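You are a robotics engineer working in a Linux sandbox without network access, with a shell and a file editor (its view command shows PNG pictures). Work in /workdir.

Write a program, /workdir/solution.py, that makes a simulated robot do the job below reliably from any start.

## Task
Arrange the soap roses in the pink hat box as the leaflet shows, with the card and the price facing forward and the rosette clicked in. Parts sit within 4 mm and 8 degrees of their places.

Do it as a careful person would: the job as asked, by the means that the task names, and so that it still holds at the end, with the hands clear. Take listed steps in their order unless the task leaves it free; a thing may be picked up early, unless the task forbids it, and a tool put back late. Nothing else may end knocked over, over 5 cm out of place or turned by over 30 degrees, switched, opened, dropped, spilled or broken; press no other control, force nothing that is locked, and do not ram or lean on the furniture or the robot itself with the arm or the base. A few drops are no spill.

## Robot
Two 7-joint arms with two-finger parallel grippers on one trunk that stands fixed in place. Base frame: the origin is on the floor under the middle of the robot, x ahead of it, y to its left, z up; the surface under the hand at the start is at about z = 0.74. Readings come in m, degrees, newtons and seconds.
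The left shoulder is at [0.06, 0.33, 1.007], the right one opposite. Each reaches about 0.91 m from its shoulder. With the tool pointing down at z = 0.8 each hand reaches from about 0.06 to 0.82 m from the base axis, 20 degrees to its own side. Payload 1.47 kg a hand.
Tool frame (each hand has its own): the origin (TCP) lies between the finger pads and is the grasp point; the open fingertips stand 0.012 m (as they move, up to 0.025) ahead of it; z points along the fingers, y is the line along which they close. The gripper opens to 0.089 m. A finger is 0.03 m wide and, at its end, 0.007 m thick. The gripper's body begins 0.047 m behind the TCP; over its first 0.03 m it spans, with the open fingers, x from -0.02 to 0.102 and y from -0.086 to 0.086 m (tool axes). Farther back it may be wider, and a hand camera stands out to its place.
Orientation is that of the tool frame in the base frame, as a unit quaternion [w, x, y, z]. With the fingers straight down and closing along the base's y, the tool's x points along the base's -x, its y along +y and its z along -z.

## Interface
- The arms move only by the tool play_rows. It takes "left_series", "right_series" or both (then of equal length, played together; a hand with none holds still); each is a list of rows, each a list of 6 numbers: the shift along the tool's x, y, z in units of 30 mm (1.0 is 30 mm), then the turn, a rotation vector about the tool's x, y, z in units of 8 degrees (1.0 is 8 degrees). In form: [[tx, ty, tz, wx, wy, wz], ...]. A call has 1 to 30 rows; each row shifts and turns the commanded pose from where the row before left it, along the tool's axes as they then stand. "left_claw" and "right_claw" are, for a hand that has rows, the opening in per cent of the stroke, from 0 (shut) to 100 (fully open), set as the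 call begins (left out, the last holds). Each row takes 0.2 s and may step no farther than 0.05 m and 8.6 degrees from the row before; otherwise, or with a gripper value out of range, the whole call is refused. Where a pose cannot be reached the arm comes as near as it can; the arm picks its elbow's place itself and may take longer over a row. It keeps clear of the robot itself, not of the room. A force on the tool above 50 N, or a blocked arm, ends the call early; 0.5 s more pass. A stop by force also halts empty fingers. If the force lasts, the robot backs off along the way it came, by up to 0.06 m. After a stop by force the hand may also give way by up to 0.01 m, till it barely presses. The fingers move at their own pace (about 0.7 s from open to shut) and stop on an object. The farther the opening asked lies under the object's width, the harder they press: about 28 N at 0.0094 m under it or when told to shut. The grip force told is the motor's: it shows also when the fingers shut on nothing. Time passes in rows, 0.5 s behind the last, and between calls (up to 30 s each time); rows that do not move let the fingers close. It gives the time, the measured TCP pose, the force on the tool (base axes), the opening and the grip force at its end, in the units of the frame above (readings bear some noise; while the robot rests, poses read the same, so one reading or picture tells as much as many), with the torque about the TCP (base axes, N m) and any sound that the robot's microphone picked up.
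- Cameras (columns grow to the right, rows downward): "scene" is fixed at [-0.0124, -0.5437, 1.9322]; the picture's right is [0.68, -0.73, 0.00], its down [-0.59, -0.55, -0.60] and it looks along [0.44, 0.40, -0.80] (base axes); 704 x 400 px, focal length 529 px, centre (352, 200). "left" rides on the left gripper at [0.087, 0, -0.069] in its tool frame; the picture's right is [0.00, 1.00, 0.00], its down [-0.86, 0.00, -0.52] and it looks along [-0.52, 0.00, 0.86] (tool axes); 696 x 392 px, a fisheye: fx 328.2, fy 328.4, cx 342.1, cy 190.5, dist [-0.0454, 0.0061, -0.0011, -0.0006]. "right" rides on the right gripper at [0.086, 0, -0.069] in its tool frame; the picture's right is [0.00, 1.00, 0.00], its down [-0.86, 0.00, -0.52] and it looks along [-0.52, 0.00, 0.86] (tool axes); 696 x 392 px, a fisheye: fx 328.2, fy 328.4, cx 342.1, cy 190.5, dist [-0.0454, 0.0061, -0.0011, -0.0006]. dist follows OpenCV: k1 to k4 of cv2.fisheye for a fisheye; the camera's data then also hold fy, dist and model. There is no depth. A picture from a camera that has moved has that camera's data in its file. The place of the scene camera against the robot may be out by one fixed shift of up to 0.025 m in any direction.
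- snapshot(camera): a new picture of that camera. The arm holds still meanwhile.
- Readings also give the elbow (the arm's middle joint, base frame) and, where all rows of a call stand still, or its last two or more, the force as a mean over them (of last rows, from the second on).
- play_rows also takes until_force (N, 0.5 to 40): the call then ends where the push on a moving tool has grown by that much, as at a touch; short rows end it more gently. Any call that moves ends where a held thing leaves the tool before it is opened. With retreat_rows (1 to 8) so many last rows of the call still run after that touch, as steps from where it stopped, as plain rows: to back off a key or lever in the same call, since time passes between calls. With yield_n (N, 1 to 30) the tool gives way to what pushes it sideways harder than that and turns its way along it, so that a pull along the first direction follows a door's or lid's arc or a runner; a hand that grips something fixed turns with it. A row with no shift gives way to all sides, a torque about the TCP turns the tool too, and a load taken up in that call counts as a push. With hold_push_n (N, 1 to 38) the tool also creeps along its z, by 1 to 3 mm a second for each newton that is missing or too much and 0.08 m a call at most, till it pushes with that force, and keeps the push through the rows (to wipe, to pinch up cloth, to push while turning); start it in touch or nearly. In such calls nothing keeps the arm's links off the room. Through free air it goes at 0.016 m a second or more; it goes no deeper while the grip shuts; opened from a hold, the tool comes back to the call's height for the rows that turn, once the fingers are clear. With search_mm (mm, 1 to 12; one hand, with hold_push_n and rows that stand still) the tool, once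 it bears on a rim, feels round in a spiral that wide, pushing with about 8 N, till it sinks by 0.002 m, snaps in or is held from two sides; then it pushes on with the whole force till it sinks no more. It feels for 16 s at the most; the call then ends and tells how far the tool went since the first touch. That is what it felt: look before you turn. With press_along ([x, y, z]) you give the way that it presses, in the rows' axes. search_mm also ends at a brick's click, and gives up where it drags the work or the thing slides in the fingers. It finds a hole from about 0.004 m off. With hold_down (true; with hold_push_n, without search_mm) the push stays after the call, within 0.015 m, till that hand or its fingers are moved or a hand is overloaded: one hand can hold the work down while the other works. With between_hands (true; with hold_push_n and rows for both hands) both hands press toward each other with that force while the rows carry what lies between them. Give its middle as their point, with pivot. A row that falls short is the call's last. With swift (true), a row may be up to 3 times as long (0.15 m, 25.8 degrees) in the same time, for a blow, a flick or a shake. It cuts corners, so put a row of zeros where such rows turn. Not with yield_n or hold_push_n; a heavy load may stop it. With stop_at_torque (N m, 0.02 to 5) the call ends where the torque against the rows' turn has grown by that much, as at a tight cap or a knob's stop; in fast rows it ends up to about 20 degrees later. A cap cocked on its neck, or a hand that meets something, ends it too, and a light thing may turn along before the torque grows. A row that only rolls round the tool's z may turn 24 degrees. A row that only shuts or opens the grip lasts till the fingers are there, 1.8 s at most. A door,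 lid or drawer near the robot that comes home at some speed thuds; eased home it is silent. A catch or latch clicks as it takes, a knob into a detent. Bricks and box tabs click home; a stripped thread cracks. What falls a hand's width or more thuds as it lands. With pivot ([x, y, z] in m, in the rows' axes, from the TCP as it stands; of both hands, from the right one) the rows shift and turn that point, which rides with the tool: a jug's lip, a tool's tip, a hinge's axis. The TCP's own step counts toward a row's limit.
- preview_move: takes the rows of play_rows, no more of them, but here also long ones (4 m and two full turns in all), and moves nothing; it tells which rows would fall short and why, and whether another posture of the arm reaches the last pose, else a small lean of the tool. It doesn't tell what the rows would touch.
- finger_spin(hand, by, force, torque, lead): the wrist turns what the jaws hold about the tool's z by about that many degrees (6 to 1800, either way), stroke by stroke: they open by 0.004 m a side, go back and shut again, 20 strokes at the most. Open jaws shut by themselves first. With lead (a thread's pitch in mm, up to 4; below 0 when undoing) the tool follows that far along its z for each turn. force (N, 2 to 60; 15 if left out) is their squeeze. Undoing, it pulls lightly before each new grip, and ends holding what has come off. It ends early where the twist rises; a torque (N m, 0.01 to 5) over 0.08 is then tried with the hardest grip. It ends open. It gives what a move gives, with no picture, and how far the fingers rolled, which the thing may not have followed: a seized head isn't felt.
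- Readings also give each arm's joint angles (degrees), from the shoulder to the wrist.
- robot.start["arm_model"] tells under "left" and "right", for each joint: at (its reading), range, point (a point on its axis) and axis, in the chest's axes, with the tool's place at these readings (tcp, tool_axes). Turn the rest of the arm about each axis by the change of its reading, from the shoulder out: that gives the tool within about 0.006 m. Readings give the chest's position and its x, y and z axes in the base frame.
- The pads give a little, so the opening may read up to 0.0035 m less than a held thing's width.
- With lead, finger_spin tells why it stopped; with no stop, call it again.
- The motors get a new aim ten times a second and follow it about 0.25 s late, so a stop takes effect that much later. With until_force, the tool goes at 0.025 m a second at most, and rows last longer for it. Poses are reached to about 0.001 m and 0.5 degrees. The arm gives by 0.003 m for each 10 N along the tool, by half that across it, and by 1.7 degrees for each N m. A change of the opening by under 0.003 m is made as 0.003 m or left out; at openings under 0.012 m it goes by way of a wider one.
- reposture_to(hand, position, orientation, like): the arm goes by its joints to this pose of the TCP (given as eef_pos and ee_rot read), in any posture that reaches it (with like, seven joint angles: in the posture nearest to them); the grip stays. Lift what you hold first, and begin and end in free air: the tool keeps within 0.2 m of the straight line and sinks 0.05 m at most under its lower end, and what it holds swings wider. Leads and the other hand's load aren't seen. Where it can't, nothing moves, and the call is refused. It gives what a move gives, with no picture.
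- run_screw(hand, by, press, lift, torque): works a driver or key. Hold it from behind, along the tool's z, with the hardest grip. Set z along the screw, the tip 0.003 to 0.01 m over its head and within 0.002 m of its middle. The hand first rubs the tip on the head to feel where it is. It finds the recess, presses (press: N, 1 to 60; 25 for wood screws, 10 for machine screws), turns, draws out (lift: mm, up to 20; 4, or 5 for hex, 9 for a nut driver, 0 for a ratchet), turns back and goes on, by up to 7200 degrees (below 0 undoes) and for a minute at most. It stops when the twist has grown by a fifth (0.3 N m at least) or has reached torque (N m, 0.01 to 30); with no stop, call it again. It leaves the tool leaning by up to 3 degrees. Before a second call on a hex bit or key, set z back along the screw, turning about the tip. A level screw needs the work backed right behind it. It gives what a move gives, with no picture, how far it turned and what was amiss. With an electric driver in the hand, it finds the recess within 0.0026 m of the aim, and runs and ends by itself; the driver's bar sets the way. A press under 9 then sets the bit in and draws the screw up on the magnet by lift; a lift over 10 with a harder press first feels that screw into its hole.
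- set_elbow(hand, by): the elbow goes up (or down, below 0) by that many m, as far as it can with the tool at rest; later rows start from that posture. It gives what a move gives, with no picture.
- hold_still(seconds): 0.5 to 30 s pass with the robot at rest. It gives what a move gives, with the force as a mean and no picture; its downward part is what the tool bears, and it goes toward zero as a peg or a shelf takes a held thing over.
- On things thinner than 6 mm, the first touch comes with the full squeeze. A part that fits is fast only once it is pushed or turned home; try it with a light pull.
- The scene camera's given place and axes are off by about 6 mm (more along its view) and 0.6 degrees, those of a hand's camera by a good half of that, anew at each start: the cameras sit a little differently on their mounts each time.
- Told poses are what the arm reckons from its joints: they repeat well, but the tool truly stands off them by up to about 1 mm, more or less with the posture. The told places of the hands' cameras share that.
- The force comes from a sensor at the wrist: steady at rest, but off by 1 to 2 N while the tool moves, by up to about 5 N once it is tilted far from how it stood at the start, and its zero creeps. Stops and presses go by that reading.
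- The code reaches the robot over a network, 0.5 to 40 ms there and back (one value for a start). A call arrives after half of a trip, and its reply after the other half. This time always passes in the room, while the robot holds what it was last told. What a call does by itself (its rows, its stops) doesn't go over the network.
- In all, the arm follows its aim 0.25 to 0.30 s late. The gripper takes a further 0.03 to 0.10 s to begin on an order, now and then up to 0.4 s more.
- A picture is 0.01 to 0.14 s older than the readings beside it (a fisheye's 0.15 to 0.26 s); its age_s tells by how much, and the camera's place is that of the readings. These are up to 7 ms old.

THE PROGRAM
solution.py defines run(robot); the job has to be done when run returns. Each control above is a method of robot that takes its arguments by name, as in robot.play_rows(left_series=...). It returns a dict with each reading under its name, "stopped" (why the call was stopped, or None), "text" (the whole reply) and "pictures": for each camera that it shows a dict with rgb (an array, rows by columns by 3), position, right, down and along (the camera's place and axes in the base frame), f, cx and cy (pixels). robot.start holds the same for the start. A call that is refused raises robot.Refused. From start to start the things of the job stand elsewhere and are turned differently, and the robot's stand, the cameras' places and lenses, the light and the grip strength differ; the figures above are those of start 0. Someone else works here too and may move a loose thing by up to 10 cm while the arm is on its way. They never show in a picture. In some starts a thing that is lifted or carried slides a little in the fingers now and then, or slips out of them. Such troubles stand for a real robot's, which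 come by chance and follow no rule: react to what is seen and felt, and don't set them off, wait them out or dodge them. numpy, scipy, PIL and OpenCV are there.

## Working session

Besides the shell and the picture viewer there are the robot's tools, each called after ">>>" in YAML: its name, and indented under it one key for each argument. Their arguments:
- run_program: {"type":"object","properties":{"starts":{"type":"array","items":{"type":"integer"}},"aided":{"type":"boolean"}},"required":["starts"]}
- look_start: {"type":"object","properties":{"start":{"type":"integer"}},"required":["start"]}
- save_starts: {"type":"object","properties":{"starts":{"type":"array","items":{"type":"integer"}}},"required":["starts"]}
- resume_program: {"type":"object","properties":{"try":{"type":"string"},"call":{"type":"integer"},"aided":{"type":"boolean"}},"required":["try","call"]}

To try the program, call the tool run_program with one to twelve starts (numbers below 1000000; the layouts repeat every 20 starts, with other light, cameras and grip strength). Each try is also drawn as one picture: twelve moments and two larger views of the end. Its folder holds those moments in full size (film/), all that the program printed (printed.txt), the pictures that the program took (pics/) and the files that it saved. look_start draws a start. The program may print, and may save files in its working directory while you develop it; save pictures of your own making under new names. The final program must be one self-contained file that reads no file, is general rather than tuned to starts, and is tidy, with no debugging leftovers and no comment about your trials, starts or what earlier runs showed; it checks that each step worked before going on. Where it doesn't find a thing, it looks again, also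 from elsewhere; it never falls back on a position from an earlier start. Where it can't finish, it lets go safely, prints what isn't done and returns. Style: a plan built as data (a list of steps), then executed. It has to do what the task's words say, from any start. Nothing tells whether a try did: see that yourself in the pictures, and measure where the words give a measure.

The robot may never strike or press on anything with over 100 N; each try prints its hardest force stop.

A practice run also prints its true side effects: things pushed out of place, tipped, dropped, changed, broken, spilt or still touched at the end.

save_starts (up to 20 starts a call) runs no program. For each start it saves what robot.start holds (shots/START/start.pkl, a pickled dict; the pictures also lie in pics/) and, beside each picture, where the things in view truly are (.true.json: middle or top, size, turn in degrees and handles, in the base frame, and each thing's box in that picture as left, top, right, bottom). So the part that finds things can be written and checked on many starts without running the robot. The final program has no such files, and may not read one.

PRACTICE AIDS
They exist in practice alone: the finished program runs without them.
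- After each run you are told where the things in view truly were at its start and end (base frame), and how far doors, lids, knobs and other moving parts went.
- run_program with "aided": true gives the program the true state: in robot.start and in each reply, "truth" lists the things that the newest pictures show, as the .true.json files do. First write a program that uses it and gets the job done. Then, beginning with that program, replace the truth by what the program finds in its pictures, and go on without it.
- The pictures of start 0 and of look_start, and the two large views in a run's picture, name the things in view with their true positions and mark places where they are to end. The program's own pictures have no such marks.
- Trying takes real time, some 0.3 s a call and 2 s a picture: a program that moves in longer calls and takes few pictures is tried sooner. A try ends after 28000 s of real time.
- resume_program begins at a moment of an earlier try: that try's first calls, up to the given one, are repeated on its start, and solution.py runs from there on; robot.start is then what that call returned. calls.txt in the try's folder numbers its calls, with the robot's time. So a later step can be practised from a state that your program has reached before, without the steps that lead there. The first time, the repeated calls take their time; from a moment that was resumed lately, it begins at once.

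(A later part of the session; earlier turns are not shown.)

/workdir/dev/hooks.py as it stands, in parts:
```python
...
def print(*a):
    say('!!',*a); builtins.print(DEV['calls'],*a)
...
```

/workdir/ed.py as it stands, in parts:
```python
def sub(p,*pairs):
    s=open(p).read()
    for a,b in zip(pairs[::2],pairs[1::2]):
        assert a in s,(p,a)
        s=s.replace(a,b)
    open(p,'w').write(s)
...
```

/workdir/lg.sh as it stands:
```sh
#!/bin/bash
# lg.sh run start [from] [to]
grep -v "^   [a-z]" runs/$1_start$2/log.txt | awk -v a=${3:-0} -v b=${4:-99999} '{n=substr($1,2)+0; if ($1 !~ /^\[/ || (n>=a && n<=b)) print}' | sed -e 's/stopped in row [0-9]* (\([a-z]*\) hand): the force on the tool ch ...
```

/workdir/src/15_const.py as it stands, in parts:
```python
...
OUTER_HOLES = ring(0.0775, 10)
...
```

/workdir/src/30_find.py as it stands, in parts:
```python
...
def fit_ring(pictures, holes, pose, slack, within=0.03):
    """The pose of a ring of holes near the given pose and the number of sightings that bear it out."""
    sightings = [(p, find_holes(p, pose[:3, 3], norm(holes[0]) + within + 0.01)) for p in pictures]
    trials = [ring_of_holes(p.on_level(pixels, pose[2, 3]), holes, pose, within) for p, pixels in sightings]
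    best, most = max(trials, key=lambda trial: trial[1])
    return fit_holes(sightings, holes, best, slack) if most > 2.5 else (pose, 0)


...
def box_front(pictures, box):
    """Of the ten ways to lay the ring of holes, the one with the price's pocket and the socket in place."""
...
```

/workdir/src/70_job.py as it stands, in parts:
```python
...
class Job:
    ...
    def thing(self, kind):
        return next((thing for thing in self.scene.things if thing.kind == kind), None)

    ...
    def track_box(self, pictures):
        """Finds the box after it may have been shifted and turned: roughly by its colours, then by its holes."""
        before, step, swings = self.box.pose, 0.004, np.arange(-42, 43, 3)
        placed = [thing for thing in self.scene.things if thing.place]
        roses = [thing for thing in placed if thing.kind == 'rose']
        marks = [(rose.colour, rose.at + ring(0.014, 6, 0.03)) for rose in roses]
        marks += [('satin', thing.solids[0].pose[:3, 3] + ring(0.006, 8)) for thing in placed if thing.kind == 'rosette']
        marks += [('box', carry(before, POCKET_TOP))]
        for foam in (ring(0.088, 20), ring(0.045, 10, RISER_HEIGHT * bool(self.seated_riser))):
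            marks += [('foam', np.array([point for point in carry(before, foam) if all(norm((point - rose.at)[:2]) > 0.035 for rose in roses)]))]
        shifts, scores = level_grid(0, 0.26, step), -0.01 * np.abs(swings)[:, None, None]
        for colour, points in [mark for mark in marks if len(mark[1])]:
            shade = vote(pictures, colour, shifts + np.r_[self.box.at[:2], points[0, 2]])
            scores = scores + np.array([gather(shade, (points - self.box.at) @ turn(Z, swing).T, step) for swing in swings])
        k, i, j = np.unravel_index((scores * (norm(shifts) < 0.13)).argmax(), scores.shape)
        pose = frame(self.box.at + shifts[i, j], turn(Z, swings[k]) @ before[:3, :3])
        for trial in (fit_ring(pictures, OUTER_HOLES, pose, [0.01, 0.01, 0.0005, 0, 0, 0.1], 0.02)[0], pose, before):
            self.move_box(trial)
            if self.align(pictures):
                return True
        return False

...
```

```bash
cd /workdir; python - <<'E'
from ed import *
sub('src/70_job.py',"""        for trial in (fit_ring(pictures, OUTER_HOLES, pose, [0.01, 0.01, 0.0005, 0, 0, 0.1], 0.02)[0], pose, before):
""","""        fitted = fit_ring(pictures, OUTER_HOLES, pose, [0.01, 0.01, 0.0005, 0, 0, 0.1], 0.02)[0]
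        if all(thing.kind == 'riser' for thing in placed):
            fitted = box_front(pictures, fitted)
        for trial in (fitted, pose, before):
""")
E
(time python t20.py 2>&1 | tail -22 | cut -c1-150) 2>&1; python mk.py "DEV['keep']=1"; (time python fake.py 21 2>&1 | tail -5) 2>&1
```

```text
None
None
20 [(True, 0, 0), (True, 0, 0)] [] 0.49
21 [(True, 0, 0), (True, 0, 0)] [] 0.37
22 [(True, 1, 0), (True, 0, 0)] [] 0.48
23 [(True, 0, 0), (True, 1, 0)] [] 0.60
24 [(True, 0, 0), (True, 0, 0)] [] 0.52
25 [(True, 2, 0), (True, 0, 0)] [] 0.63
26 [(True, 0, 0), (True, 0, 0)] [] 0.48
27 [(True, 0, 0), (True, 0, 0)] [] 0.47
28 [(True, 0, 0), (True, 0, 0)] [] 0.53
29 [(True, 1, 0), (True, 0, 0)] [] 0.52
30 [(True, 0, 0), (True, 0, 0)] [] 0.42
31 [(True, 0, 0), (True, 0, 0)] [] 0.60
32 [(True, 0, 0), (True, 1, 0)] [] 0.30
33 [(True, 0, 0), (True, 0, 0)] [] 0.53
34 [(True, 0, 0), (True, 0, 0)] [] 0.39
35 [(True, 0, 0), (True, 0, 0)] [] 0.48
36 [(True, 0, 0), (True, 1, 0)] [] 0.50
37 [(True, 1, 0), (True, 1, 0)] [] 0.49
38 [(True, 0, 0), (True, 0, 0)] [] 0.27
39 [(True, 0, 0), (True, 0, 0)] [] 0.44

real	6m25.315s
user	6m24.889s
sys	0m1.995s
2135 lines
21 rT:0.4 lP:2.4 rF:0.7 lH:0.8 lH:0.7 lH:1.8 rS:2.0 rS:2.3 rS:4.2 rS:2.0 lS:3.0 lS:3.2 rS:2.2 lH:0.5 lH:0.6 lH:0.3 lS:1.9 lS:2.9 rF:1.1 calls 815 short 0 swings 350 sep 60 60 90 89 90 60 60 90 60 60 60 60 89 90 59 59 60 90 59s

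real	1m16.121s
user	1m16.134s
sys	0m0.216s
```

>>> run_program:
  starts: [103,104,105,106,107,108,109,110,111,112]
  aided: true

```text
start 103: the program ran to its end; ended at 1766 s after 1204 calls; force stops 0; side effects: none; picture: runs/032_start103/film.png
truly, at the start (base frame, m): pink hat box middle [0.63, 0.039, 0.781], turned -79.0 degrees; green foam riser middle [0.568, -0.173, 0.777], turned -90.0 degrees; pink soap rose middle [0.553, -0.37, 0.759], turned -38.0 degrees; cream soap rose middle [0.499, 0.275, 0.789], turned -90.0 degrees; pink soap rose middle [0.699, 0.274, 0.789], turned -90.0 degrees; cream soap rose middle [0.374, 0.376, 0.759], turned 117.0 degrees; pink soap rose middle [0.379, 0.15, 0.759], turned -86.0 degrees; cream soap rose middle [0.791, 0.387, 0.759], turned 81.0 degrees; pink soap rose middle [0.639, 0.466, 0.759], turned 102.0 degrees; cream soap rose middle [0.632, 0.207, 0.789], turned -90.0 degrees; pink soap rose middle [0.443, -0.389, 0.759], turned -54.0 degrees; cream soap rose middle [0.633, 0.342, 0.789], turned -90.0 degrees; red soap rose middle [0.566, 0.275, 0.789], turned -90.0 degrees; red soap rose middle [0.508, 0.422, 0.759], turned 81.0 degrees; red soap rose middle [0.415, 0.015, 0.759], turned 55.0 degrees; red soap rose middle [0.701, 0.208, 0.789], turned -90.0 degrees
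truly, at the end (base frame, m): pink hat box middle [0.628, 0.037, 0.781], turned -78.0 degrees; green foam riser middle [0.634, 0.038, 0.839], turned -77.0 degrees; pink soap rose middle [0.594, 0.108, 0.827], turned 12.0 degrees; cream soap rose middle [0.643, 0.119, 0.827], turned -96.0 degrees; pink soap rose middle [0.687, 0.099, 0.827], turned -75.0 degrees; cream soap rose middle [0.582, -0.022, 0.827], turned 48.0 degrees; pink soap rose middle [0.707, 0.005, 0.827], turned -28.0 degrees; cream soap rose middle [0.56, 0.07, 0.827], turned 72.0 degrees; pink soap rose middle [0.558, 0.02, 0.827], turned 79.0 degrees; cream soap rose middle [0.713, 0.056, 0.827], turned -120.0 degrees; pink soap rose middle [0.626, -0.042, 0.827], turned 120.0 degrees; cream soap rose middle [0.672, -0.03, 0.827], turned -156.0 degrees; red soap rose middle [0.671, 0.02, 0.861], turned -59.0 degrees; red soap rose middle [0.593, 0.029, 0.861], turned 144.0 degrees; red soap rose middle [0.613, 0.073, 0.861], turned -47.0 degrees; red soap rose middle [0.663, 0.066, 0.861], turned -72.0 degrees
560 pink rose in outer hole 3: the pink rose is not where it was expected
576 pink rose in outer hole 1: the pink rose is not where it was expected
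926 red rose in inner hole 5: the red rose slipped out of the fingers
1204 end: sim 1766 s, real 1947 s, of it robot 1744 s, 322 MB

start 104: the program ran to its end; ended at 1485 s after 1034 calls; force stops 0; side effects: none; picture: runs/032_start104/film.png
truly, at the start (base frame, m): pink hat box middle [0.581, 0.042, 0.781], turned -86.0 degrees; green foam riser middle [0.393, -0.289, 0.769], turned -125.0 degrees; pink soap rose middle [0.404, -0.097, 0.759], turned -28.0 degrees; cream soap rose middle [0.324, 0.141, 0.759], turned -83.0 degrees; pink soap rose middle [0.644, 0.438, 0.759], turned 170.0 degrees; cream soap rose middle [0.5, 0.342, 0.789], turned -90.0 degrees; pink soap rose middle [0.41, 0.073, 0.759], turned -8.0 degrees; cream soap rose middle [0.556, 0.441, 0.759], turned -180.0 degrees; pink soap rose middle [0.792, 0.318, 0.759], turned 154.0 degrees; cream soap rose middle [0.632, 0.206, 0.789], turned -90.0 degrees; pink soap rose middle [0.632, -0.146, 0.767], turned 125.0 degrees; cream soap rose middle [0.633, 0.341, 0.789], turned -90.0 degrees; red soap rose middle [0.748, 0.429, 0.759], turned -50.0 degrees; red soap rose middle [0.565, 0.341, 0.789], turned -90.0 degrees; red soap rose middle [0.314, 0.24, 0.759], turned 75.0 degrees; red soap rose middle [0.459, 0.444, 0.759], turned -73.0 degrees
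truly, at the end (base frame, m): pink hat box middle [0.579, 0.04, 0.781], turned -85.0 degrees; green foam riser middle [0.585, 0.04, 0.839], turned -85.0 degrees; pink soap rose middle [0.553, 0.115, 0.827], turned 101.0 degrees; cream soap rose middle [0.517, 0.083, 0.827], turned 121.0 degrees; pink soap rose middle [0.51, 0.034, 0.827], turned 31.0 degrees; cream soap rose middle [0.618, -0.033, 0.827], turned -115.0 degrees; pink soap rose middle [0.645, 0.095, 0.827], turned 173.0 degrees; cream soap rose middle [0.526, -0.013, 0.827], turned -66.0 degrees; pink soap rose middle [0.568, -0.038, 0.827], turned -32.0 degrees; cream soap rose middle [0.666, 0.049, 0.827], turned -163.0 degrees; pink soap rose middle [0.654, -0.001, 0.827], turned -59.0 degrees; cream soap rose middle [0.602, 0.119, 0.827], turned -67.0 degrees; red soap rose middle [0.577, 0.0, 0.861], turned -66.0 degrees; red soap rose middle [0.617, 0.066, 0.861], turned -126.0 degrees; red soap rose middle [0.567, 0.077, 0.861], turned -115.0 degrees; red soap rose middle [0.544, 0.035, 0.861], turned 52.0 degrees
1034 end: sim 1485 s, real 1627 s, of it robot 1462 s, 321 MB

start 105: the program ran to its end; ended at 1707 s after 1176 calls; force stops 0; side effects: none; picture: runs/032_start105/film.png
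truly, at the start (base frame, m): pink hat box middle [0.574, -0.02, 0.781], turned -91.0 degrees; green foam riser middle [0.624, -0.232, 0.777], turned 5.0 degrees; pink soap rose middle [0.767, -0.277, 0.759], turned 60.0 degrees; cream soap rose middle [0.352, -0.11, 0.759], turned -72.0 degrees; pink soap rose middle [0.699, 0.224, 0.789], turned -90.0 degrees; cream soap rose middle [0.661, 0.385, 0.759], turned 103.0 degrees; pink soap rose middle [0.771, 0.371, 0.759], turned 113.0 degrees; cream soap rose middle [0.437, 0.285, 0.753], turned 78.0 degrees; pink soap rose middle [0.56, 0.372, 0.759], turned 86.0 degrees; cream soap rose middle [0.391, -0.02, 0.759], turned -146.0 degrees; pink soap rose middle [0.809, -0.404, 0.759], turned -32.0 degrees; cream soap rose middle [0.633, 0.292, 0.789], turned -90.0 degrees; red soap rose middle [0.441, 0.412, 0.759], turned 140.0 degrees; red soap rose middle [0.78, 0.28, 0.759], turned 30.0 degrees; red soap rose middle [0.325, 0.112, 0.759], turned -25.0 degrees; red soap rose middle [0.38, 0.219, 0.759], turned -134.0 degrees
truly, at the end (base frame, m): pink hat box middle [0.569, -0.021, 0.781], turned -91.0 degrees; green foam riser middle [0.576, -0.022, 0.839], turned 54.0 degrees; pink soap rose middle [0.636, -0.067, 0.827], turned -47.0 degrees; cream soap rose middle [0.6, -0.098, 0.827], turned 59.0 degrees; pink soap rose middle [0.641, 0.026, 0.827], turned -145.0 degrees; cream soap rose middle [0.509, -0.066, 0.827], turned 11.0 degrees; pink soap rose middle [0.549, -0.097, 0.827], turned -73.0 degrees; cream soap rose middle [0.603, 0.05, 0.827], turned -31.0 degrees; pink soap rose middle [0.554, 0.056, 0.827], turned -1.0 degrees; cream soap rose middle [0.511, 0.026, 0.827], turned -61.0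 degrees; pink soap rose middle [0.495, -0.019, 0.827], turned 131.0 degrees; cream soap rose middle [0.657, -0.022, 0.827], turned -133.0 degrees; red soap rose middle [0.535, -0.024, 0.861], turned 32.0 degrees; red soap rose middle [0.564, 0.018, 0.861], turned 96.0 degrees; red soap rose middle [0.61, 0.001, 0.861], turned 84.0 degrees; red soap rose middle [0.609, -0.047, 0.861], turned -48.0 degrees
235 price in its pocket: the price slipped out of the fingers
469 cream rose in outer hole 8: the cream rose is not where it was expected
1176 end: sim 1707 s, real 1930 s, of it robot 1712 s, 321 MB

start 106: the program ran to its end; ended at 650 s after 579 calls; force stops 0; side effects: rose price is still touched; picture: runs/032_start106/film.png
truly, at the start (base frame, m): pink hat box middle [0.406, -0.007, 0.781], turned 78.0 degrees; green foam riser middle [0.399, -0.374, 0.769], turned -166.0 degrees; pink soap rose middle [0.534, -0.212, 0.767], turned 82.0 degrees; cream soap rose middle [0.339, 0.21, 0.759], turned 163.0 degrees; pink soap rose middle [0.699, 0.224, 0.789], turned -90.0 degrees; cream soap rose middle [0.788, 0.237, 0.759], turned -125.0 degrees; pink soap rose middle [0.648, 0.052, 0.759], turned 55.0 degrees; cream soap rose middle [0.572, 0.379, 0.759], turned -176.0 degrees; pink soap rose middle [0.792, 0.335, 0.759], turned -84.0 degrees; cream soap rose middle [0.632, 0.157, 0.789], turned -90.0 degrees; pink soap rose middle [0.568, -0.41, 0.759], turned 21.0 degrees; cream soap rose middle [0.673, 0.372, 0.759], turned 122.0 degrees; red soap rose middle [0.391, 0.321, 0.759], turned -39.0 degrees; red soap rose middle [0.494, 0.422, 0.759], turned -153.0 degrees; red soap rose middle [0.643, -0.07, 0.759], turned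 -143.0 degrees; red soap rose middle [0.701, 0.158, 0.789], turned -90.0 degrees
truly, at the end (base frame, m): pink hat box middle [0.392, -0.004, 0.781], turned -90.0 degrees; green foam riser middle [0.398, -0.004, 0.839], turned -90.0 degrees; pink soap rose middle [0.533, -0.212, 0.767], turned 82.0 degrees; cream soap rose middle [0.339, 0.21, 0.759], turned 163.0 degrees; pink soap rose middle [0.699, 0.224, 0.789], turned -90.0 degrees; cream soap rose middle [0.788, 0.237, 0.759], turned -125.0 degrees; pink soap rose middle [0.648, 0.052, 0.759], turned 55.0 degrees; cream soap rose middle [0.572, 0.379, 0.759], turned -176.0 degrees; pink soap rose middle [0.792, 0.335, 0.759], turned -84.0 degrees; cream soap rose middle [0.632, 0.157, 0.789], turned -90.0 degrees; pink soap rose middle [0.568, -0.41, 0.759], turned 21.0 degrees; cream soap rose middle [0.673, 0.372, 0.759], turned 122.0 degrees; red soap rose middle [0.391, 0.321, 0.759], turned -39.0 degrees; red soap rose middle [0.494, 0.422, 0.759], turned -153.0 degrees; red soap rose middle [0.643, -0.07, 0.759], turned -143.0 degrees; red soap rose middle [0.701, 0.158, 0.789], turned -90.0 degrees
ay
467 pink rose in outer hole 7: the left arm found no free way
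471 pink rose in outer hole 5: the left arm found no free way
475 cream rose in outer hole 8: the left arm found no free way
479 cream rose in outer hole 4: the left arm found no free way
483 pink rose in outer hole 9: the left arm found no free way
487 pink rose in outer hole 3: the left arm found no free way
491 cream rose in outer hole 10: the left arm found no free way
495 cream rose in outer hole 2: the left arm found no free way
499 pink rose in outer hole 1: the left arm found no free way
503 cream rose in outer hole 6: the left arm found no free way
507 pink rose in outer hole 7: the left arm found no free way
511 pink rose in outer hole 5: the left arm found no free way
515 cream rose in outer hole 8: the left arm found no free way
519 cream rose in outer hole 4: the left arm found no free way
523 pink rose in outer hole 9: the left arm found no free way
527 pink rose in outer hole 3: the left arm found no free way
531 cream rose in outer hole 10: the left arm found no free way
535 cream rose in outer hole 2: the left arm found no free way
539 pink rose in outer hole 1: the left arm found no free way
543 cream rose in outer hole 6: the left arm found no free way
547 pink rose in outer hole 7: the left arm found no free way
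551 pink rose in outer hole 5: the left arm found no free way
555 cream rose in outer hole 8: the left arm found no free way
559 hands clear: the left arm found no free way
563 hands clear: the left arm found no free way
567 hands clear: the left arm found no free way
571 hands clear: the left arm found no free way
575 hands clear: the left arm found no free way
579 hands clear: the left arm found no free way
579 not done: price in its pocket
579 not done: cream rose in outer hole 6
579 not done: pink rose in outer hole 7
579 not done: pink rose in outer hole 5
579 not done: cream rose in outer hole 8
579 not done: cream rose in outer hole 4
579 not done: pink rose in outer hole 9
579 not done: pink rose in outer hole 3
579 not done: cream rose in outer hole 10
579 not done: cream rose in outer hole 2
579 not done: pink rose in outer hole 1
579 not done: red rose in inner hole 4
579 not done: red rose in inner hole 3
579 not done: red rose in inner hole 5
579 not done: red rose in inner hole 2
579 not done: red rose in inner hole 1
579 not done: card in the tube
579 not done: audit
579 not done: hands clear
579 end: sim 650 s, real 790 s, of it robot 675 s, 321 MB

start 107: the program ran to its end; ended at 2957 s after 1959 calls; force stops 0; side effects: none; picture: runs/032_start107/film.png
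truly, at the start (base frame, m): pink hat box middle [0.611, 0.045, 0.781], turned -89.0 degrees; green foam riser middle [0.436, -0.13, 0.777], turned -92.0 degrees; pink soap rose middle [0.742, -0.35, 0.759], turned -75.0 degrees; cream soap rose middle [0.494, 0.263, 0.789], turned -90.0 degrees; pink soap rose middle [0.693, 0.263, 0.789], turned -90.0 degrees; cream soap rose middle [0.303, 0.069, 0.759], turned 93.0 degrees; pink soap rose middle [0.302, 0.212, 0.759], turned 150.0 degrees; cream soap rose middle [0.698, 0.472, 0.759], turned 61.0 degrees; pink soap rose middle [0.783, 0.286, 0.759], turned -173.0 degrees; cream soap rose middle [0.627, 0.196, 0.789], turned -90.0 degrees; pink soap rose middle [0.496, -0.368, 0.759], turned 43.0 degrees; cream soap rose middle [0.576, 0.421, 0.759], turned -148.0 degrees; red soap rose middle [0.561, 0.264, 0.789], turned -90.0 degrees; red soap rose middle [0.479, 0.408, 0.759], turned 93.0 degrees; red soap rose middle [0.428, 0.065, 0.759], turned 36.0 degrees; red soap rose middle [0.756, 0.375, 0.759], turned 147.0 degrees
truly, at the end (base frame, m): pink hat box middle [0.62, 0.056, 0.781], turned -100.0 degrees; green foam riser middle [0.627, 0.055, 0.839], turned -100.0 degrees; pink soap rose middle [0.589, -0.011, 0.827], turned 81.0 degrees; cream soap rose middle [0.664, 0.126, 0.827], turned -157.0 degrees; pink soap rose middle [0.699, 0.09, 0.827], turned -142.0 degrees; cream soap rose middle [0.639, -0.02, 0.827], turned 81.0 degrees; pink soap rose middle [0.614, 0.135, 0.827], turned 85.0 degrees; cream soap rose middle [0.554, 0.022, 0.827], turned 50.0 degrees; pink soap rose middle [0.682, -0.003, 0.827], turned -130.0 degrees; cream soap rose middle [0.705, 0.04, 0.827], turned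 -58.0 degrees; pink soap rose middle [0.547, 0.069, 0.827], turned 152.0 degrees; cream soap rose middle [0.569, 0.111, 0.827], turned 110.0 degrees; red soap rose middle [0.665, 0.071, 0.861], turned -70.0 degrees; red soap rose middle [0.586, 0.062, 0.861], turned 6.0 degrees; red soap rose middle [0.655, 0.024, 0.861], turned 50.0 degrees; red soap rose middle [0.621, 0.096, 0.861], turned 98.0 degrees
199 rosette clicked in: the rosette is not in its place
239 rosette in its socket: no hand can bring it there
277 rosette in its socket: no hand can bring it there
315 rosette in its socket: no hand can bring it there
365 rosette in its socket: the rosette is not where it was expected
405 rosette in its socket: no hand can bring it there
443 rosette in its socket: no hand can bring it there
481 rosette clicked in: the rosette is not in its socket
519 rosette clicked in: the rosette is not in its socket
557 rosette clicked in: the rosette is not in its socket
595 rosette clicked in: the rosette is not in its socket
633 rosette clicked in: the rosette is not in its socket
728 price in its pocket: the price is not in its place
802 price in its pocket: it is not in sight
877 price in its pocket: it is not in sight
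951 price in its pocket: it is not in sight
1025 price in its pocket: it is not in sight
1102 price in its pocket: it is not in sight
1959 not done: rosette in its socket
1959 not done: rosette clicked in
1959 not done: price in its pocket
1959 end: sim 2957 s, real 3269 s, of it robot 2583 s, 334 MB

start 108: the program ran to its end; ended at 1461 s after 1015 calls; force stops 0; side effects: none; picture: runs/032_start108/film.png
truly, at the start (base frame, m): pink hat box middle [0.602, 0.047, 0.781], turned -97.0 degrees; green foam riser middle [0.567, -0.157, 0.777], turned -90.0 degrees; pink soap rose middle [0.535, -0.371, 0.759], turned 57.0 degrees; cream soap rose middle [0.797, 0.372, 0.759], turned 104.0 degrees; pink soap rose middle [0.384, 0.391, 0.759], turned 124.0 degrees; cream soap rose middle [0.5, 0.342, 0.789], turned -90.0 degrees; pink soap rose middle [0.412, -0.075, 0.759], turned -12.0 degrees; cream soap rose middle [0.532, 0.47, 0.759], turned -20.0 degrees; pink soap rose middle [0.652, 0.426, 0.759], turned -101.0 degrees; cream soap rose middle [0.632, 0.207, 0.789], turned -90.0 degrees; pink soap rose middle [0.315, -0.091, 0.759], turned -7.0 degrees; cream soap rose middle [0.804, 0.274, 0.759], turned -54.0 degrees; red soap rose middle [0.566, 0.275, 0.789], turned -90.0 degrees; red soap rose middle [0.565, 0.341, 0.789], turned -90.0 degrees; red soap rose middle [0.338, 0.228, 0.759], turned -97.0 degrees; red soap rose middle [0.701, 0.208, 0.789], turned -90.0 degrees
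truly, at the end (base frame, m): pink hat box middle [0.599, 0.047, 0.781], turned -96.0 degrees; green foam riser middle [0.605, 0.046, 0.839], turned -96.0 degrees; pink soap rose middle [0.525, 0.055, 0.827], turned 145.0 degrees; cream soap rose middle [0.549, 0.097, 0.827], turned 132.0 degrees; pink soap rose middle [0.571, -0.027, 0.827], turned 78.0 degrees; cream soap rose middle [0.639, 0.12, 0.827], turned -66.0 degrees; pink soap rose middle [0.67, 0.086, 0.827], turned -54.0 degrees; cream soap rose middle [0.535, 0.008, 0.827], turned 54.0 degrees; pink soap rose middle [0.587, 0.121, 0.827], turned 114.0 degrees; cream soap rose middle [0.686, 0.038, 0.827], turned -126.0 degrees; pink soap rose middle [0.664, -0.008, 0.827], turned -126.0 degrees; cream soap rose middle [0.622, -0.032, 0.827], turned 83.0 degrees; red soap rose middle [0.634, 0.017, 0.861], turned -78.0 degrees; red soap rose middle [0.595, 0.086, 0.861], turned -90.0 degrees; red soap rose middle [0.587, 0.009, 0.861], turned 42.0 degrees; red soap rose middle [0.639, 0.069, 0.861], turned -77.0 degrees
1015 end: sim 1461 s, real 1615 s, of it robot 1428 s, 322 MB

start 109: the program ran to its end; ended at 1652 s after 1101 calls; force stops 0; side effects: none; picture: runs/032_start109/film.png
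truly, at the start (base frame, m): pink hat box middle [0.593, -0.02, 0.781], turned -85.0 degrees; green foam riser middle [0.449, -0.206, 0.776], turned -76.0 degrees; pink soap rose middle [0.522, -0.428, 0.759], turned 126.0 degrees; cream soap rose middle [0.5, 0.225, 0.789], turned -90.0 degrees; pink soap rose middle [0.783, 0.375, 0.759], turned 73.0 degrees; cream soap rose middle [0.439, 0.357, 0.753], turned 94.0 degrees; pink soap rose middle [0.377, -0.012, 0.759], turned -143.0 degrees; cream soap rose middle [0.556, 0.393, 0.756], turned 58.0 degrees; pink soap rose middle [0.802, 0.212, 0.759], turned 37.0 degrees; cream soap rose middle [0.632, 0.156, 0.789], turned -90.0 degrees; pink soap rose middle [0.826, -0.372, 0.759], turned -113.0 degrees; cream soap rose middle [0.686, 0.384, 0.759], turned -8.0 degrees; red soap rose middle [0.39, 0.079, 0.759], turned 133.0 degrees; red soap rose middle [0.397, 0.246, 0.759], turned 18.0 degrees; red soap rose middle [0.412, -0.106, 0.759], turned 90.0 degrees; red soap rose middle [0.701, 0.157, 0.789], turned -90.0 degrees
truly, at the end (base frame, m): pink hat box middle [0.59, -0.021, 0.781], turned -85.0 degrees; green foam riser middle [0.596, -0.021, 0.839], turned -13.0 degrees; pink soap rose middle [0.568, 0.052, 0.827], turned 85.0 degrees; cream soap rose middle [0.615, 0.058, 0.827], turned -133.0 degrees; pink soap rose middle [0.517, -0.028, 0.827], turned 80.0 degrees; cream soap rose middle [0.535, -0.072, 0.827], turned 101.0 degrees; pink soap rose middle [0.656, 0.034, 0.827], turned -175.0 degrees; cream soap rose middle [0.527, 0.02, 0.827], turned 173.0 degrees; pink soap rose middle [0.662, -0.059, 0.827], turned 65.0 degrees; cream soap rose middle [0.677, -0.013, 0.827], turned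 -79.0 degrees; pink soap rose middle [0.579, -0.099, 0.827], turned 70.0 degrees; cream soap rose middle [0.629, -0.094, 0.827], turned 5.0 degrees; red soap rose middle [0.584, 0.018, 0.861], turned 65.0 degrees; red soap rose middle [0.587, -0.061, 0.861], turned 95.0 degrees; red soap rose middle [0.632, -0.043, 0.861], turned 78.0 degrees; red soap rose middle [0.629, 0.005, 0.861], turned -115.0 degrees
109 riser on the key: the fingers missed the riser
1101 end: sim 1652 s, real 1809 s, of it robot 1605 s, 322 MB

start 110: the program ran to its end; ended at 1787 s after 1231 calls; force stops 0; side effects: none; picture: runs/032_start110/film.png
truly, at the start (base frame, m): pink hat box middle [0.615, 0.015, 0.781], turned -86.0 degrees; green foam riser middle [0.495, -0.175, 0.777], turned -10.0 degrees; pink soap rose middle [0.677, -0.366, 0.759], turned -145.0 degrees; cream soap rose middle [0.442, -0.036, 0.759], turned -49.0 degrees; pink soap rose middle [0.788, 0.288, 0.753], turned -26.0 degrees; cream soap rose middle [0.632, 0.426, 0.759], turned -146.0 degrees; pink soap rose middle [0.343, 0.287, 0.759], turned -160.0 degrees; cream soap rose middle [0.789, 0.359, 0.759], turned -157.0 degrees; pink soap rose middle [0.701, 0.325, 0.789], turned -93.0 degrees; cream soap rose middle [0.624, 0.194, 0.789], turned -93.0 degrees; pink soap rose middle [0.529, -0.373, 0.759], turned -94.0 degrees; cream soap rose middle [0.634, 0.328, 0.789], turned -93.0 degrees; red soap rose middle [0.563, 0.266, 0.789], turned -93.0 degrees; red soap rose middle [0.538, 0.467, 0.759], turned -28.0 degrees; red soap rose middle [0.39, 0.102, 0.759], turned 16.0 degrees; red soap rose middle [0.693, 0.191, 0.789], turned -93.0 degrees
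truly, at the end (base frame, m): pink hat box middle [0.611, 0.015, 0.781], turned -85.0 degrees; green foam riser middle [0.617, 0.015, 0.839], turned -13.0 degrees; pink soap rose middle [0.686, -0.027, 0.827], turned -40.0 degrees; cream soap rose middle [0.649, -0.059, 0.827], turned 4.0 degrees; pink soap rose middle [0.538, 0.009, 0.827], turned -155.0 degrees; cream soap rose middle [0.558, -0.038, 0.827], turned -65.0 degrees; pink soap rose middle [0.586, 0.089, 0.827], turned 131.0 degrees; cream soap rose middle [0.549, 0.057, 0.827], turned -3.0 degrees; pink soap rose middle [0.678, 0.069, 0.827], turned -150.0 degrees; cream soap rose middle [0.698, 0.022, 0.827], turned -127.0 degrees; pink soap rose middle [0.599, -0.058, 0.827], turned 82.0 degrees; cream soap rose middle [0.637, 0.094, 0.827], turned -175.0 degrees; red soap rose middle [0.653, -0.007, 0.861], turned -67.0 degrees; red soap rose middle [0.576, 0.011, 0.861], turned -9.0 degrees; red soap rose middle [0.608, -0.025, 0.861], turned 95.0 degrees; red soap rose middle [0.649, 0.041, 0.861], turned -87.0 degrees
135 rosette in its socket: the right hand has no room to grip the rosette
196 rosette in its socket: the rosette lay badly and was moved to a free spot
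803 pink rose in outer hole 1: the pink rose lay badly and was moved to a free spot
858 pink rose in outer hole 1: the pink rose slipped out of the fingers
1231 end: sim 1787 s, real 1982 s, of it robot 1733 s, 323 MB

start 111: the program ran to its end; ended at 2194 s after 1588 calls; force stops 0; side effects: none; picture: runs/032_start111/film.png
truly, at the start (base frame, m): pink hat box middle [0.622, 0.045, 0.781], turned -93.0 degrees; green foam riser middle [0.416, 0.033, 0.769], turned 97.0 degrees; pink soap rose middle [0.529, -0.146, 0.767], turned -148.0 degrees; cream soap rose middle [0.318, 0.153, 0.759], turned 134.0 degrees; pink soap rose middle [0.8, 0.307, 0.759], turned -134.0 degrees; cream soap rose middle [0.68, 0.446, 0.759], turned -148.0 degrees; pink soap rose middle [0.395, -0.125, 0.759], turned 79.0 degrees; cream soap rose middle [0.398, 0.297, 0.759], turned 98.0 degrees; pink soap rose middle [0.701, 0.342, 0.789], turned -90.0 degrees; cream soap rose middle [0.632, 0.206, 0.789], turned -90.0 degrees; pink soap rose middle [0.664, -0.369, 0.759], turned -146.0 degrees; cream soap rose middle [0.406, 0.164, 0.759], turned -177.0 degrees; red soap rose middle [0.567, 0.275, 0.789], turned -90.0 degrees; red soap rose middle [0.455, 0.412, 0.759], turned -103.0 degrees; red soap rose middle [0.556, 0.421, 0.759], turned -156.0 degrees; red soap rose middle [0.701, 0.207, 0.789], turned -90.0 degrees
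truly, at the end (base frame, m): pink hat box middle [0.604, 0.083, 0.781], turned -104.0 degrees; green foam riser middle [0.61, 0.081, 0.839], turned 112.0 degrees; pink soap rose middle [0.66, 0.024, 0.827], turned -168.0 degrees; cream soap rose middle [0.614, 0.003, 0.827], turned 20.0 degrees; pink soap rose middle [0.57, 0.012, 0.827], turned 21.0 degrees; cream soap rose middle [0.536, 0.05, 0.827], turned -75.0 degrees; pink soap rose middle [0.535, 0.098, 0.827], turned 130.0 degrees; cream soap rose middle [0.562, 0.139, 0.827], turned 82.0 degrees; pink soap rose middle [0.684, 0.107, 0.827], turned -158.0 degrees; cream soap rose middle [0.685, 0.063, 0.827], turned -137.0 degrees; pink soap rose middle [0.604, 0.157, 0.827], turned -96.0 degrees; cream soap rose middle [0.65, 0.148, 0.827], turned -158.0 degrees; red soap rose middle [0.638, 0.05, 0.861], turned -169.0 degrees; red soap rose middle [0.589, 0.045, 0.861], turned 77.0 degrees; red soap rose middle [0.608, 0.122, 0.861], turned 103.0 degrees; red soap rose middle [0.648, 0.097, 0.861], turned -109.0 degrees
509 pink rose in outer hole 9: the pink rose slipped out of the fingers
1081 card in the tube: the card slipped out of the fingers
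1172 card in the tube: the card is not where it was expected
1248 card in the tube: it is not in sight
1340 card in the tube: the fingers missed the card
1429 card in the tube: the card is not where it was expected
1507 card in the tube: it is not in sight
1588 not done: card in the tube
1588 end: sim 2194 s, real 2406 s, of it robot 2155 s, 322 MB

start 112: the program ran to its end; ended at 1935 s after 1351 calls; force stops 0; side effects: none; picture: runs/032_start112/film.png
truly, at the start (base frame, m): pink hat box middle [0.612, 0.08, 0.781], turned 94.0 degrees; green foam riser middle [0.388, -0.256, 0.769], turned 78.0 degrees; pink soap rose middle [0.795, -0.223, 0.759], turned -51.0 degrees; cream soap rose middle [0.5, 0.325, 0.789], turned -90.0 degrees; pink soap rose middle [0.699, 0.324, 0.789], turned -90.0 degrees; cream soap rose middle [0.385, 0.44, 0.759], turned -146.0 degrees; pink soap rose middle [0.423, 0.051, 0.759], turned -142.0 degrees; cream soap rose middle [0.778, 0.357, 0.759], turned 137.0 degrees; pink soap rose middle [0.739, 0.488, 0.759], turned 29.0 degrees; cream soap rose middle [0.632, 0.256, 0.789], turned -90.0 degrees; pink soap rose middle [0.349, -0.125, 0.759], turned -101.0 degrees; cream soap rose middle [0.646, 0.508, 0.759], turned 71.0 degrees; red soap rose middle [0.283, 0.255, 0.759], turned 41.0 degrees; red soap rose middle [0.403, 0.197, 0.759], turned 149.0 degrees; red soap rose middle [0.566, 0.257, 0.789], turned -90.0 degrees; red soap rose middle [0.507, 0.469, 0.759], turned -13.0 degrees
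truly, at the end (base frame, m): pink hat box middle [0.596, 0.075, 0.781], turned -89.0 degrees; green foam riser middle [0.602, 0.076, 0.839], turned 127.0 degrees; pink soap rose middle [0.524, 0.072, 0.827], turned 68.0 degrees; cream soap rose middle [0.628, 0.152, 0.827], turned -59.0 degrees; pink soap rose middle [0.667, 0.12, 0.827], turned -164.0 degrees; cream soap rose middle [0.537, 0.122, 0.827], turned 25.0 degrees; pink soap rose middle [0.577, 0.152, 0.827], turned 109.0 degrees; cream soap rose middle [0.538, 0.027, 0.827], turned -131.0 degrees; pink soap rose middle [0.668, 0.028, 0.827], turned -161.0 degrees; cream soap rose middle [0.683, 0.076, 0.827], turned -87.0 degrees; pink soap rose middle [0.577, 0.0, 0.827], turned 86.0 degrees; cream soap rose middle [0.627, -0.001, 0.827], turned -9.0 degrees; red soap rose middle [0.586, 0.113, 0.861], turned -179.0 degrees; red soap rose middle [0.636, 0.053, 0.861], turned 23.0 degrees; red soap rose middle [0.636, 0.1, 0.861], turned -155.0 degrees; red soap rose middle [0.561, 0.077, 0.861], turned 62.0 degrees
390 pink rose in outer hole 5: the pink rose slipped out of the fingers
493 cream rose in outer hole 4: the fingers met something at the cream rose
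514 cream rose in outer hole 10: the fingers missed the cream rose
842 cream rose in outer hole 4: the cream rose is not where it was expected
858 cream rose in outer hole 10: the cream rose is not where it was expected
1351 end: sim 1935 s, real 2174 s, of it robot 1900 s, 322 MB
```

```bash
cd /workdir; cp -r src src_v32; python - <<'E'
import cv2,numpy as np,os
ims=[]
for s in range(103,113):
    p=f'runs/032_start{s}/audit.jpg'
    if os.path.exists(p):
        im=cv2.imread(p); cv2.putText(im,str(s),(5,20),0,.7,(0,255,255),2); ims.append(im)
print(len(ims),ims[0].shape)
cv2.imwrite('v/a.png',np.hstack(ims[:4])); cv2.imwrite('v/b.png',np.hstack(ims[4:]))
E
```

```text
9 (784, 440, 3)
```

View /workdir/v/a.png

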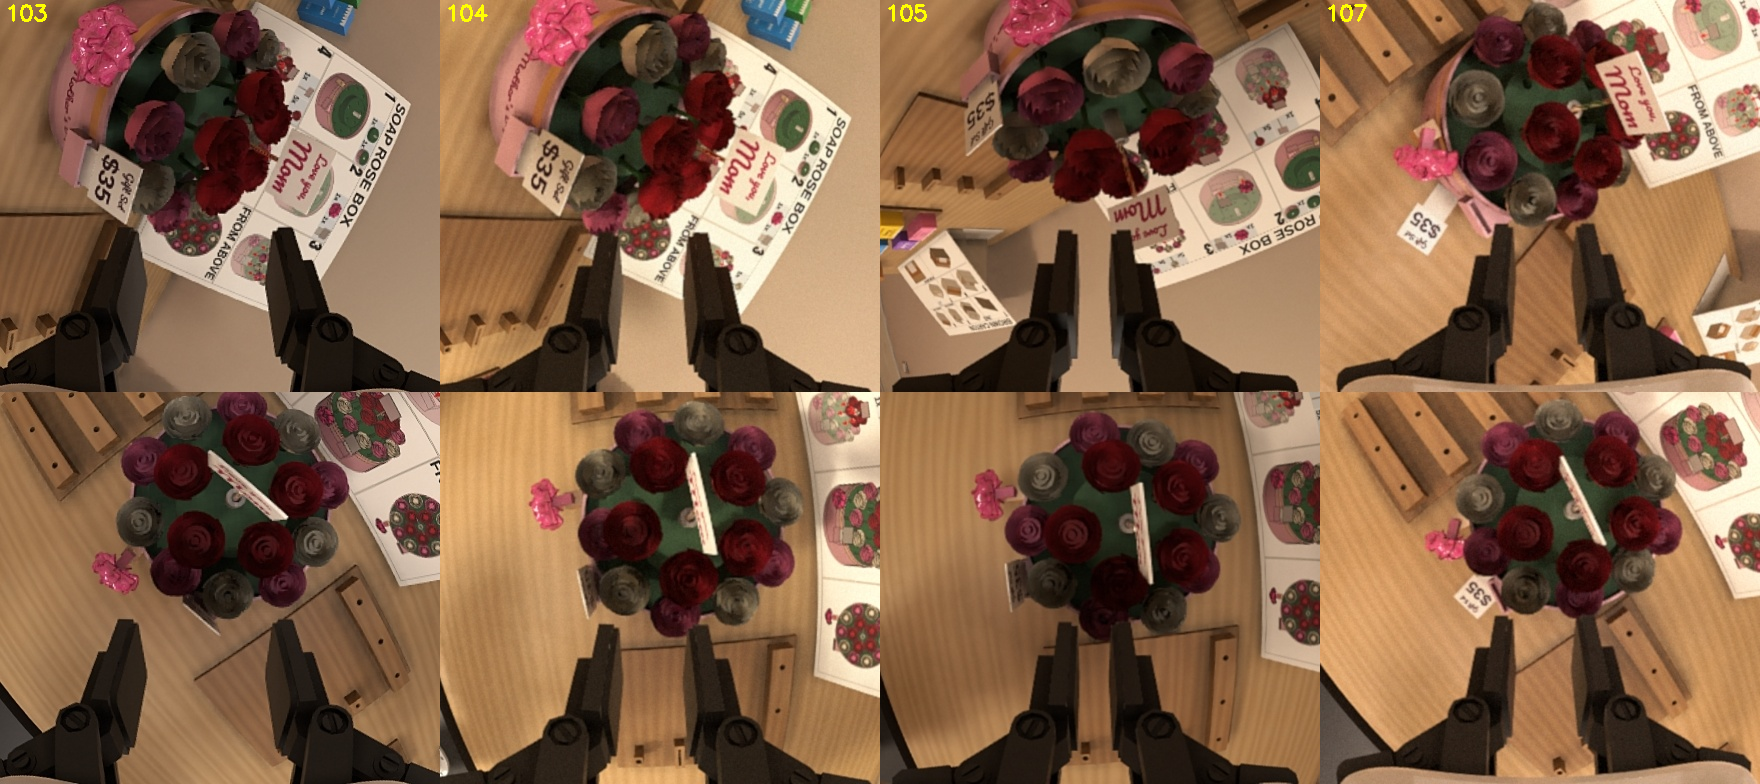

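View /workdir/v/b.png

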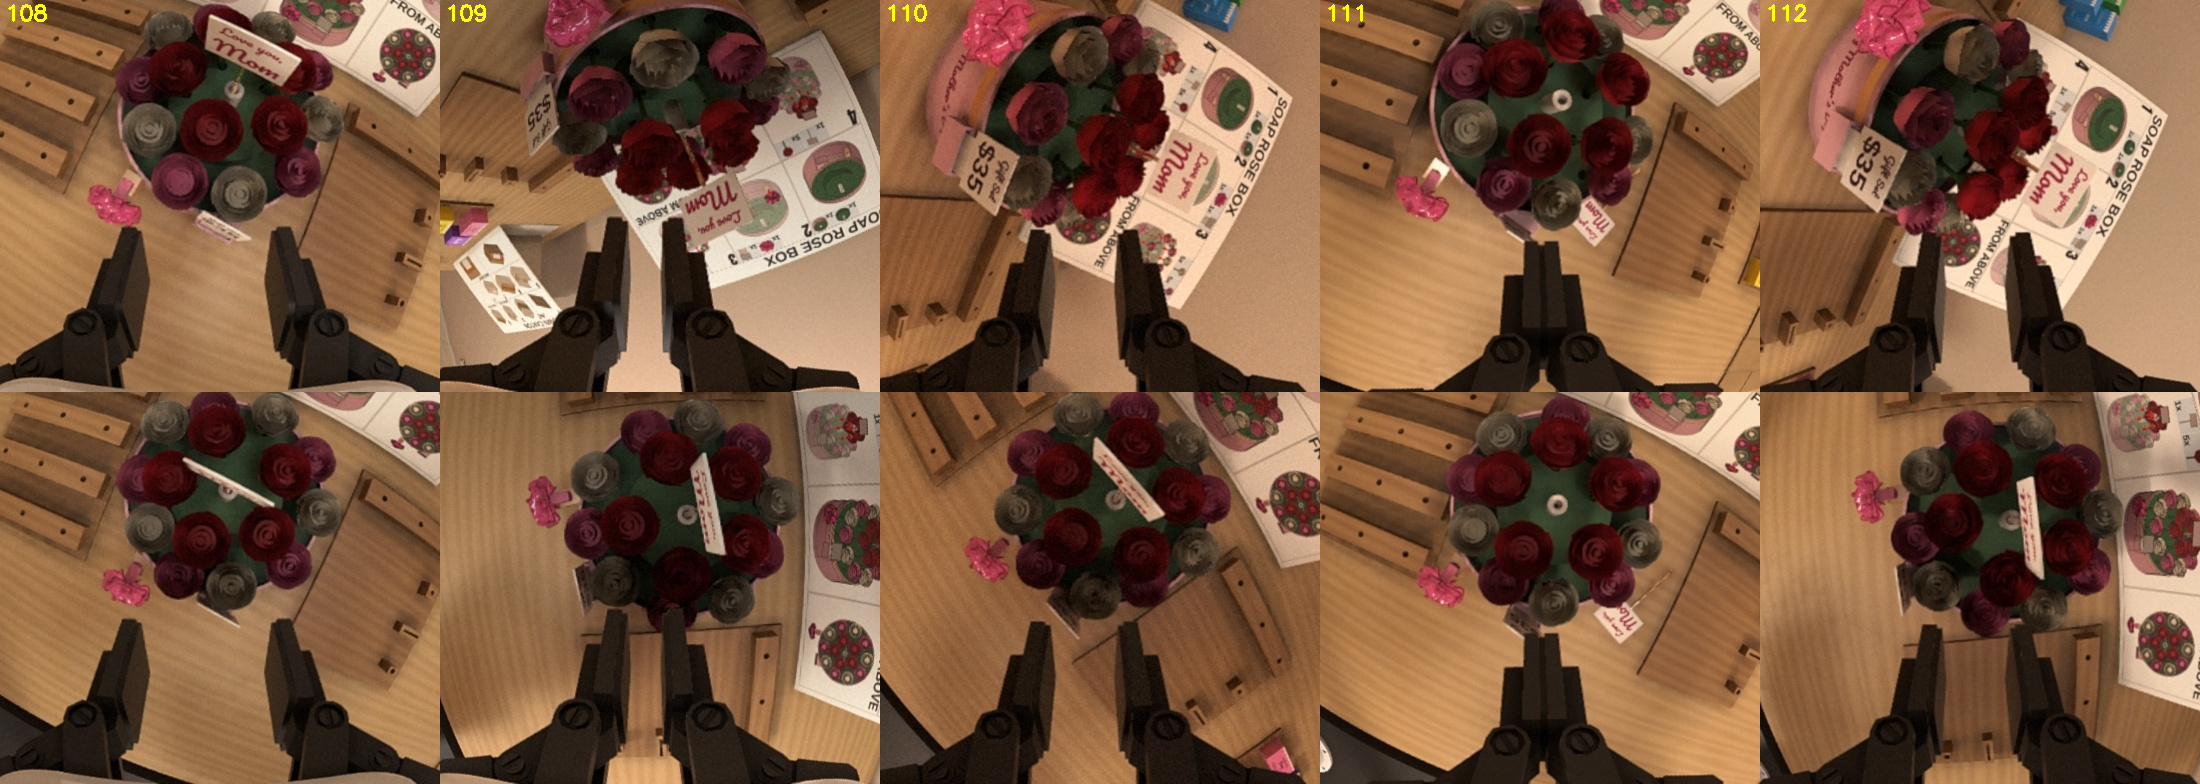

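```bash
cd /workdir; ./lg.sh 032 106 225 345 | cut -c1-230 | head -90
```

```text
[229 312s 391r] box (22, 0) [-0.3 0.1 0.4] -0.68
[229 312s 391r] fit fit_0229_4.jpg satin at [0.2937 0.0368 0.8246] moved [-0.2 -0.1 -2.4] [-1.9 -2.8 -7.1] match [[0.84, 0.72], [0.92, 0.95]] true-est green foam riser [105.3 -40.8 14.4]
[229 312s 391r] shows rosette 2 True [0.2937 0.0368 0.8246]
[239 326s 401r] box (13, 0) [-0.3 -1.1 -0.7] -0.53
[239 326s 401r] fit fit_0239_5.jpg satin at [0.2943 0.0366 0.8251] moved [-0.8 -0.2 -3.5] [-1.7 -4.8 -6. ] match [[0.56, 0.72], [0.9, 0.95]] true-est green foam riser [104.7 -40.6 13.9]
[239 326s 401r] shows rosette 2 True [0.2943 0.0366 0.8251]
[241 330s 403r] claw right 0.02 0.0188
[243 331s 404r] box (10, 0) [0.3 0.6 0.1] -0.05
[246 336s 408r] claw right 0.0 0.01
[248 339s 413r] stop: play_rows the force on the tool changed by as much snap [-0.1, 0.4, 0.7] [-0.1, 0.2, 0.2]
[248 339s 413r] slide right 8 to [0.2971 0.0375 0.8391] short 10.0 ang 0.3
[256 346s 420r] box (13, 0) [-0.8 -0.5 -0.1] -0.05
[256 346s 420r] fit fit_0256_6.jpg satin at [0.2937 0.0373 0.8234] moved [-0.7 0.2 -1.9] [-0.8 -4.2 -1.9] match [[0.49, 0.74], [0.89, 0.95]] true-est green foam riser [104.3 -41.3 15.6]
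[256 346s 420r] shows rosette 2 True [0.2937 0.0373 0.8234]
[256 346s 420r] PLAN price [0.1 0.0467] (([ 0.575 , -0.3125, 0.805 ]), 'up', 'right', 'faces', 0.016, (1.5))
[267 358s 429r] fit fit_0267_7.jpg white at [ 0.5756 -0.3118 0.8044] moved [-0.6 0.7 0.6] [-0. -1.8 -2.4] match [[0.88, 0.97, 0.89]] true-est pink soap rose [ -7.6 -98.2 -45.4]
[270 363s 432r] claw right 0.0 0.0016
[275 371s 442r] REFUSED reposture_to it found no way there; nothing moved {'hand': 'left', 'position': [0.158, 0.013, 1.047], 'orientation': [0.377, 0.641, 0.578, 0.337], 'like': [107.436, -28.23, 3.036, 145.687, -56.668, 87.259, 
[277 373s 444r] swing off left False [-18. -2. 12. 1. 5. -5. 1.] elbow [-0.04 0.01 -0. ] q [ 89. -30. 15. 146. -51. 82. -149.]
[277 373s 445r] REFUSED reposture_to it found no way there; nothing moved {'hand': 'left', 'position': [0.176, -0.044, 0.967], 'orientation': [0.377, 0.641, 0.578, 0.337], 'like': [102.75, -10.328, -0.001, 142.795, -63.737, 75.218
[279 374s 445r] swing off left False [-14. -20. 15. 3. 12. 7. -10.] elbow [-0.02 0.1 -0.02] q [ 89. -30. 15. 146. -51. 82. -149.]
[279 374s 446r] REFUSED reposture_to it found no way there; nothing moved {'hand': 'left', 'position': [0.175, 0.01, 1.011], 'orientation': [0.515, 0.211, 0.822, 0.117], 'like': [95.299, -21.216, 11.325, 146.866, -57.268, 83.351, 
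[281 375s 447r] swing off left False [ -24. -35. 15. -3. 24. -5. -274.] elbow [ 0.02 0.17 -0.01] q [ 89. -30. 15. 146. -51. 82. -149.]
[281 375s 447r] REFUSED reposture_to it found no way there; nothing moved {'hand': 'left', 'position': [0.175, 0.01, 1.011], 'orientation': [0.515, 0.211, 0.822, 0.117], 'like': [95.299, -21.216, 11.325, 146.866, -57.268, 83.351, 
[283 376s 448r] swing off left False [ -24. -35. 15. -3. 24. -5. -274.] elbow [ 0.02 0.17 -0.01] q [ 89. -30. 15. 146. -51. 82. -149.]
[283 376s 448r] REFUSED reposture_to it found no way there; nothing moved {'hand': 'left', 'position': [0.182, 0.001, 1.015], 'orientation': [0.502, 0.145, 0.849, 0.077], 'like': [92.223, -21.031, 11.237, 144.776, -56.172, 80.985,
[285 377s 449r] swing off left False [ -12. -35. 15. 5. 19. 4. -291.] elbow [-0. 0.18 -0.01] q [ 89. -30. 15. 146. -51. 82. -149.]
[285 377s 449r] REFUSED reposture_to it found no way there; nothing moved {'hand': 'left', 'position': [0.182, 0.001, 1.015], 'orientation': [0.502, 0.145, 0.849, 0.077], 'like': [92.223, -21.031, 11.237, 144.776, -56.172, 80.985,
[287 378s 450r] swing off left False [ -12. -35. 15. 5. 19. 4. -291.] elbow [-0. 0.18 -0.01] q [ 89. -30. 15. 146. -51. 82. -149.]
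[291 382s 458r] REFUSED reposture_to it found no way there; nothing moved {'hand': 'left', 'position': [0.158, -0.023, 1.04], 'orientation': [0.415, -0.165, 0.888, -0.109], 'like': [118.923, -22.814, -12.905, 137.167, -54.097, 85.
[293 384s 460r] swing off left False [ 23. -60. -11. 40. -4. -17. -204.] elbow [0.07 0.27 0.06] q [118. -28. -11. 141. -53. 83. -57.]
[295 388s 467r] REFUSED reposture_to it found no way there; nothing moved {'hand': 'left', 'position': [0.217, -0.099, 0.909], 'orientation': [-0.138, 0.785, 0.248, 0.55], 'like': [95.0, 31.592, -0.001, 101.075, -49.475, 99.687, 1
[297 390s 469r] swing off left False [ 9. -12. -7. 8. 0. -4. -40.] elbow [-0.01 0.05 0.04] q [104. 20. -7. 109. -49. 95. 107.]
[300 392s 472r] REFUSED reposture_to it found no way there; nothing moved {'hand': 'left', 'position': [0.162, 0.065, 1.087], 'orientation': [-0.232, 0.822, -0.249, 0.457], 'like': [111.09, -27.408, 1.512, 138.207, -49.935, 105.68
[302 394s 474r] swing off left False [ -7. 18. -1. -3. -4. -15. 8.] elbow [-0.03 -0.09 0.01] q [104. -9. 0. 135. -54. 91. 89.]
[302 394s 474r] REFUSED reposture_to it found no way there; nothing moved {'hand': 'left', 'position': [0.161, 0.046, 1.088], 'orientation': [-0.231, 0.82, -0.246, 0.463], 'like': [108.205, -23.744, 3.139, 135.581, -50.587, 104.05
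[304 395s 475r] swing off left False [ -4. 15. -3. -1. -4. -13. 8.] elbow [-0.02 -0.07 0.01] q [104. -9. 0. 135. -54. 91. 89.]
[304 395s 475r] !! price in its pocket: the left arm found no free way
[313 406s 491r] box (32, 0) [ 0.1 0. -0.1] -0.01
[313 406s 491r] TRACK True [ 0.3981 -0.0036 0.8105] 179.8
[325 426s 513r] REFUSED reposture_to it found no way there; nothing moved {'hand': 'left', 'position': [0.162, -0.018, 1.016], 'orientation': [0.41, -0.197, 0.878, -0.148], 'like': [116.209, -24.242, -11.25, 142.757, -56.562, 80.4
[331 433s 522r] REFUSED reposture_to it found no way there; nothing moved {'hand': 'left', 'position': [0.163, 0.064, 1.089], 'orientation': [-0.235, 0.821, -0.252, 0.456], 'like': [110.857, -27.335, 1.502, 137.887, -50.062, 105.8
[333 434s 524r] swing off left False [ -7. 17. -1. -3. -4. -14. 8.] elbow [-0.03 -0.08 0.01] q [104. -10. 0. 135. -54. 92. 88.]
[333 434s 524r] REFUSED reposture_to it found no way there; nothing moved {'hand': 'left', 'position': [0.161, 0.048, 1.092], 'orientation': [-0.233, 0.817, -0.251, 0.464], 'like': [108.214, -24.319, 3.482, 135.674, -50.69, 104.49
[335 435s 525r] swing off left False [ -4. 15. -3. -1. -4. -13. 8.] elbow [-0.02 -0.07 0.01] q [104. -10. 0. 135. -54. 92. 88.]
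[335 435s 525r] !! price in its pocket: the left arm found no free way
[344 446s 538r] box (32, 0) [ 0.1 0. -0.1] -0.01
[344 446s 538r] TRACK True [ 0.398 -0.0036 0.8102] 179.8
```

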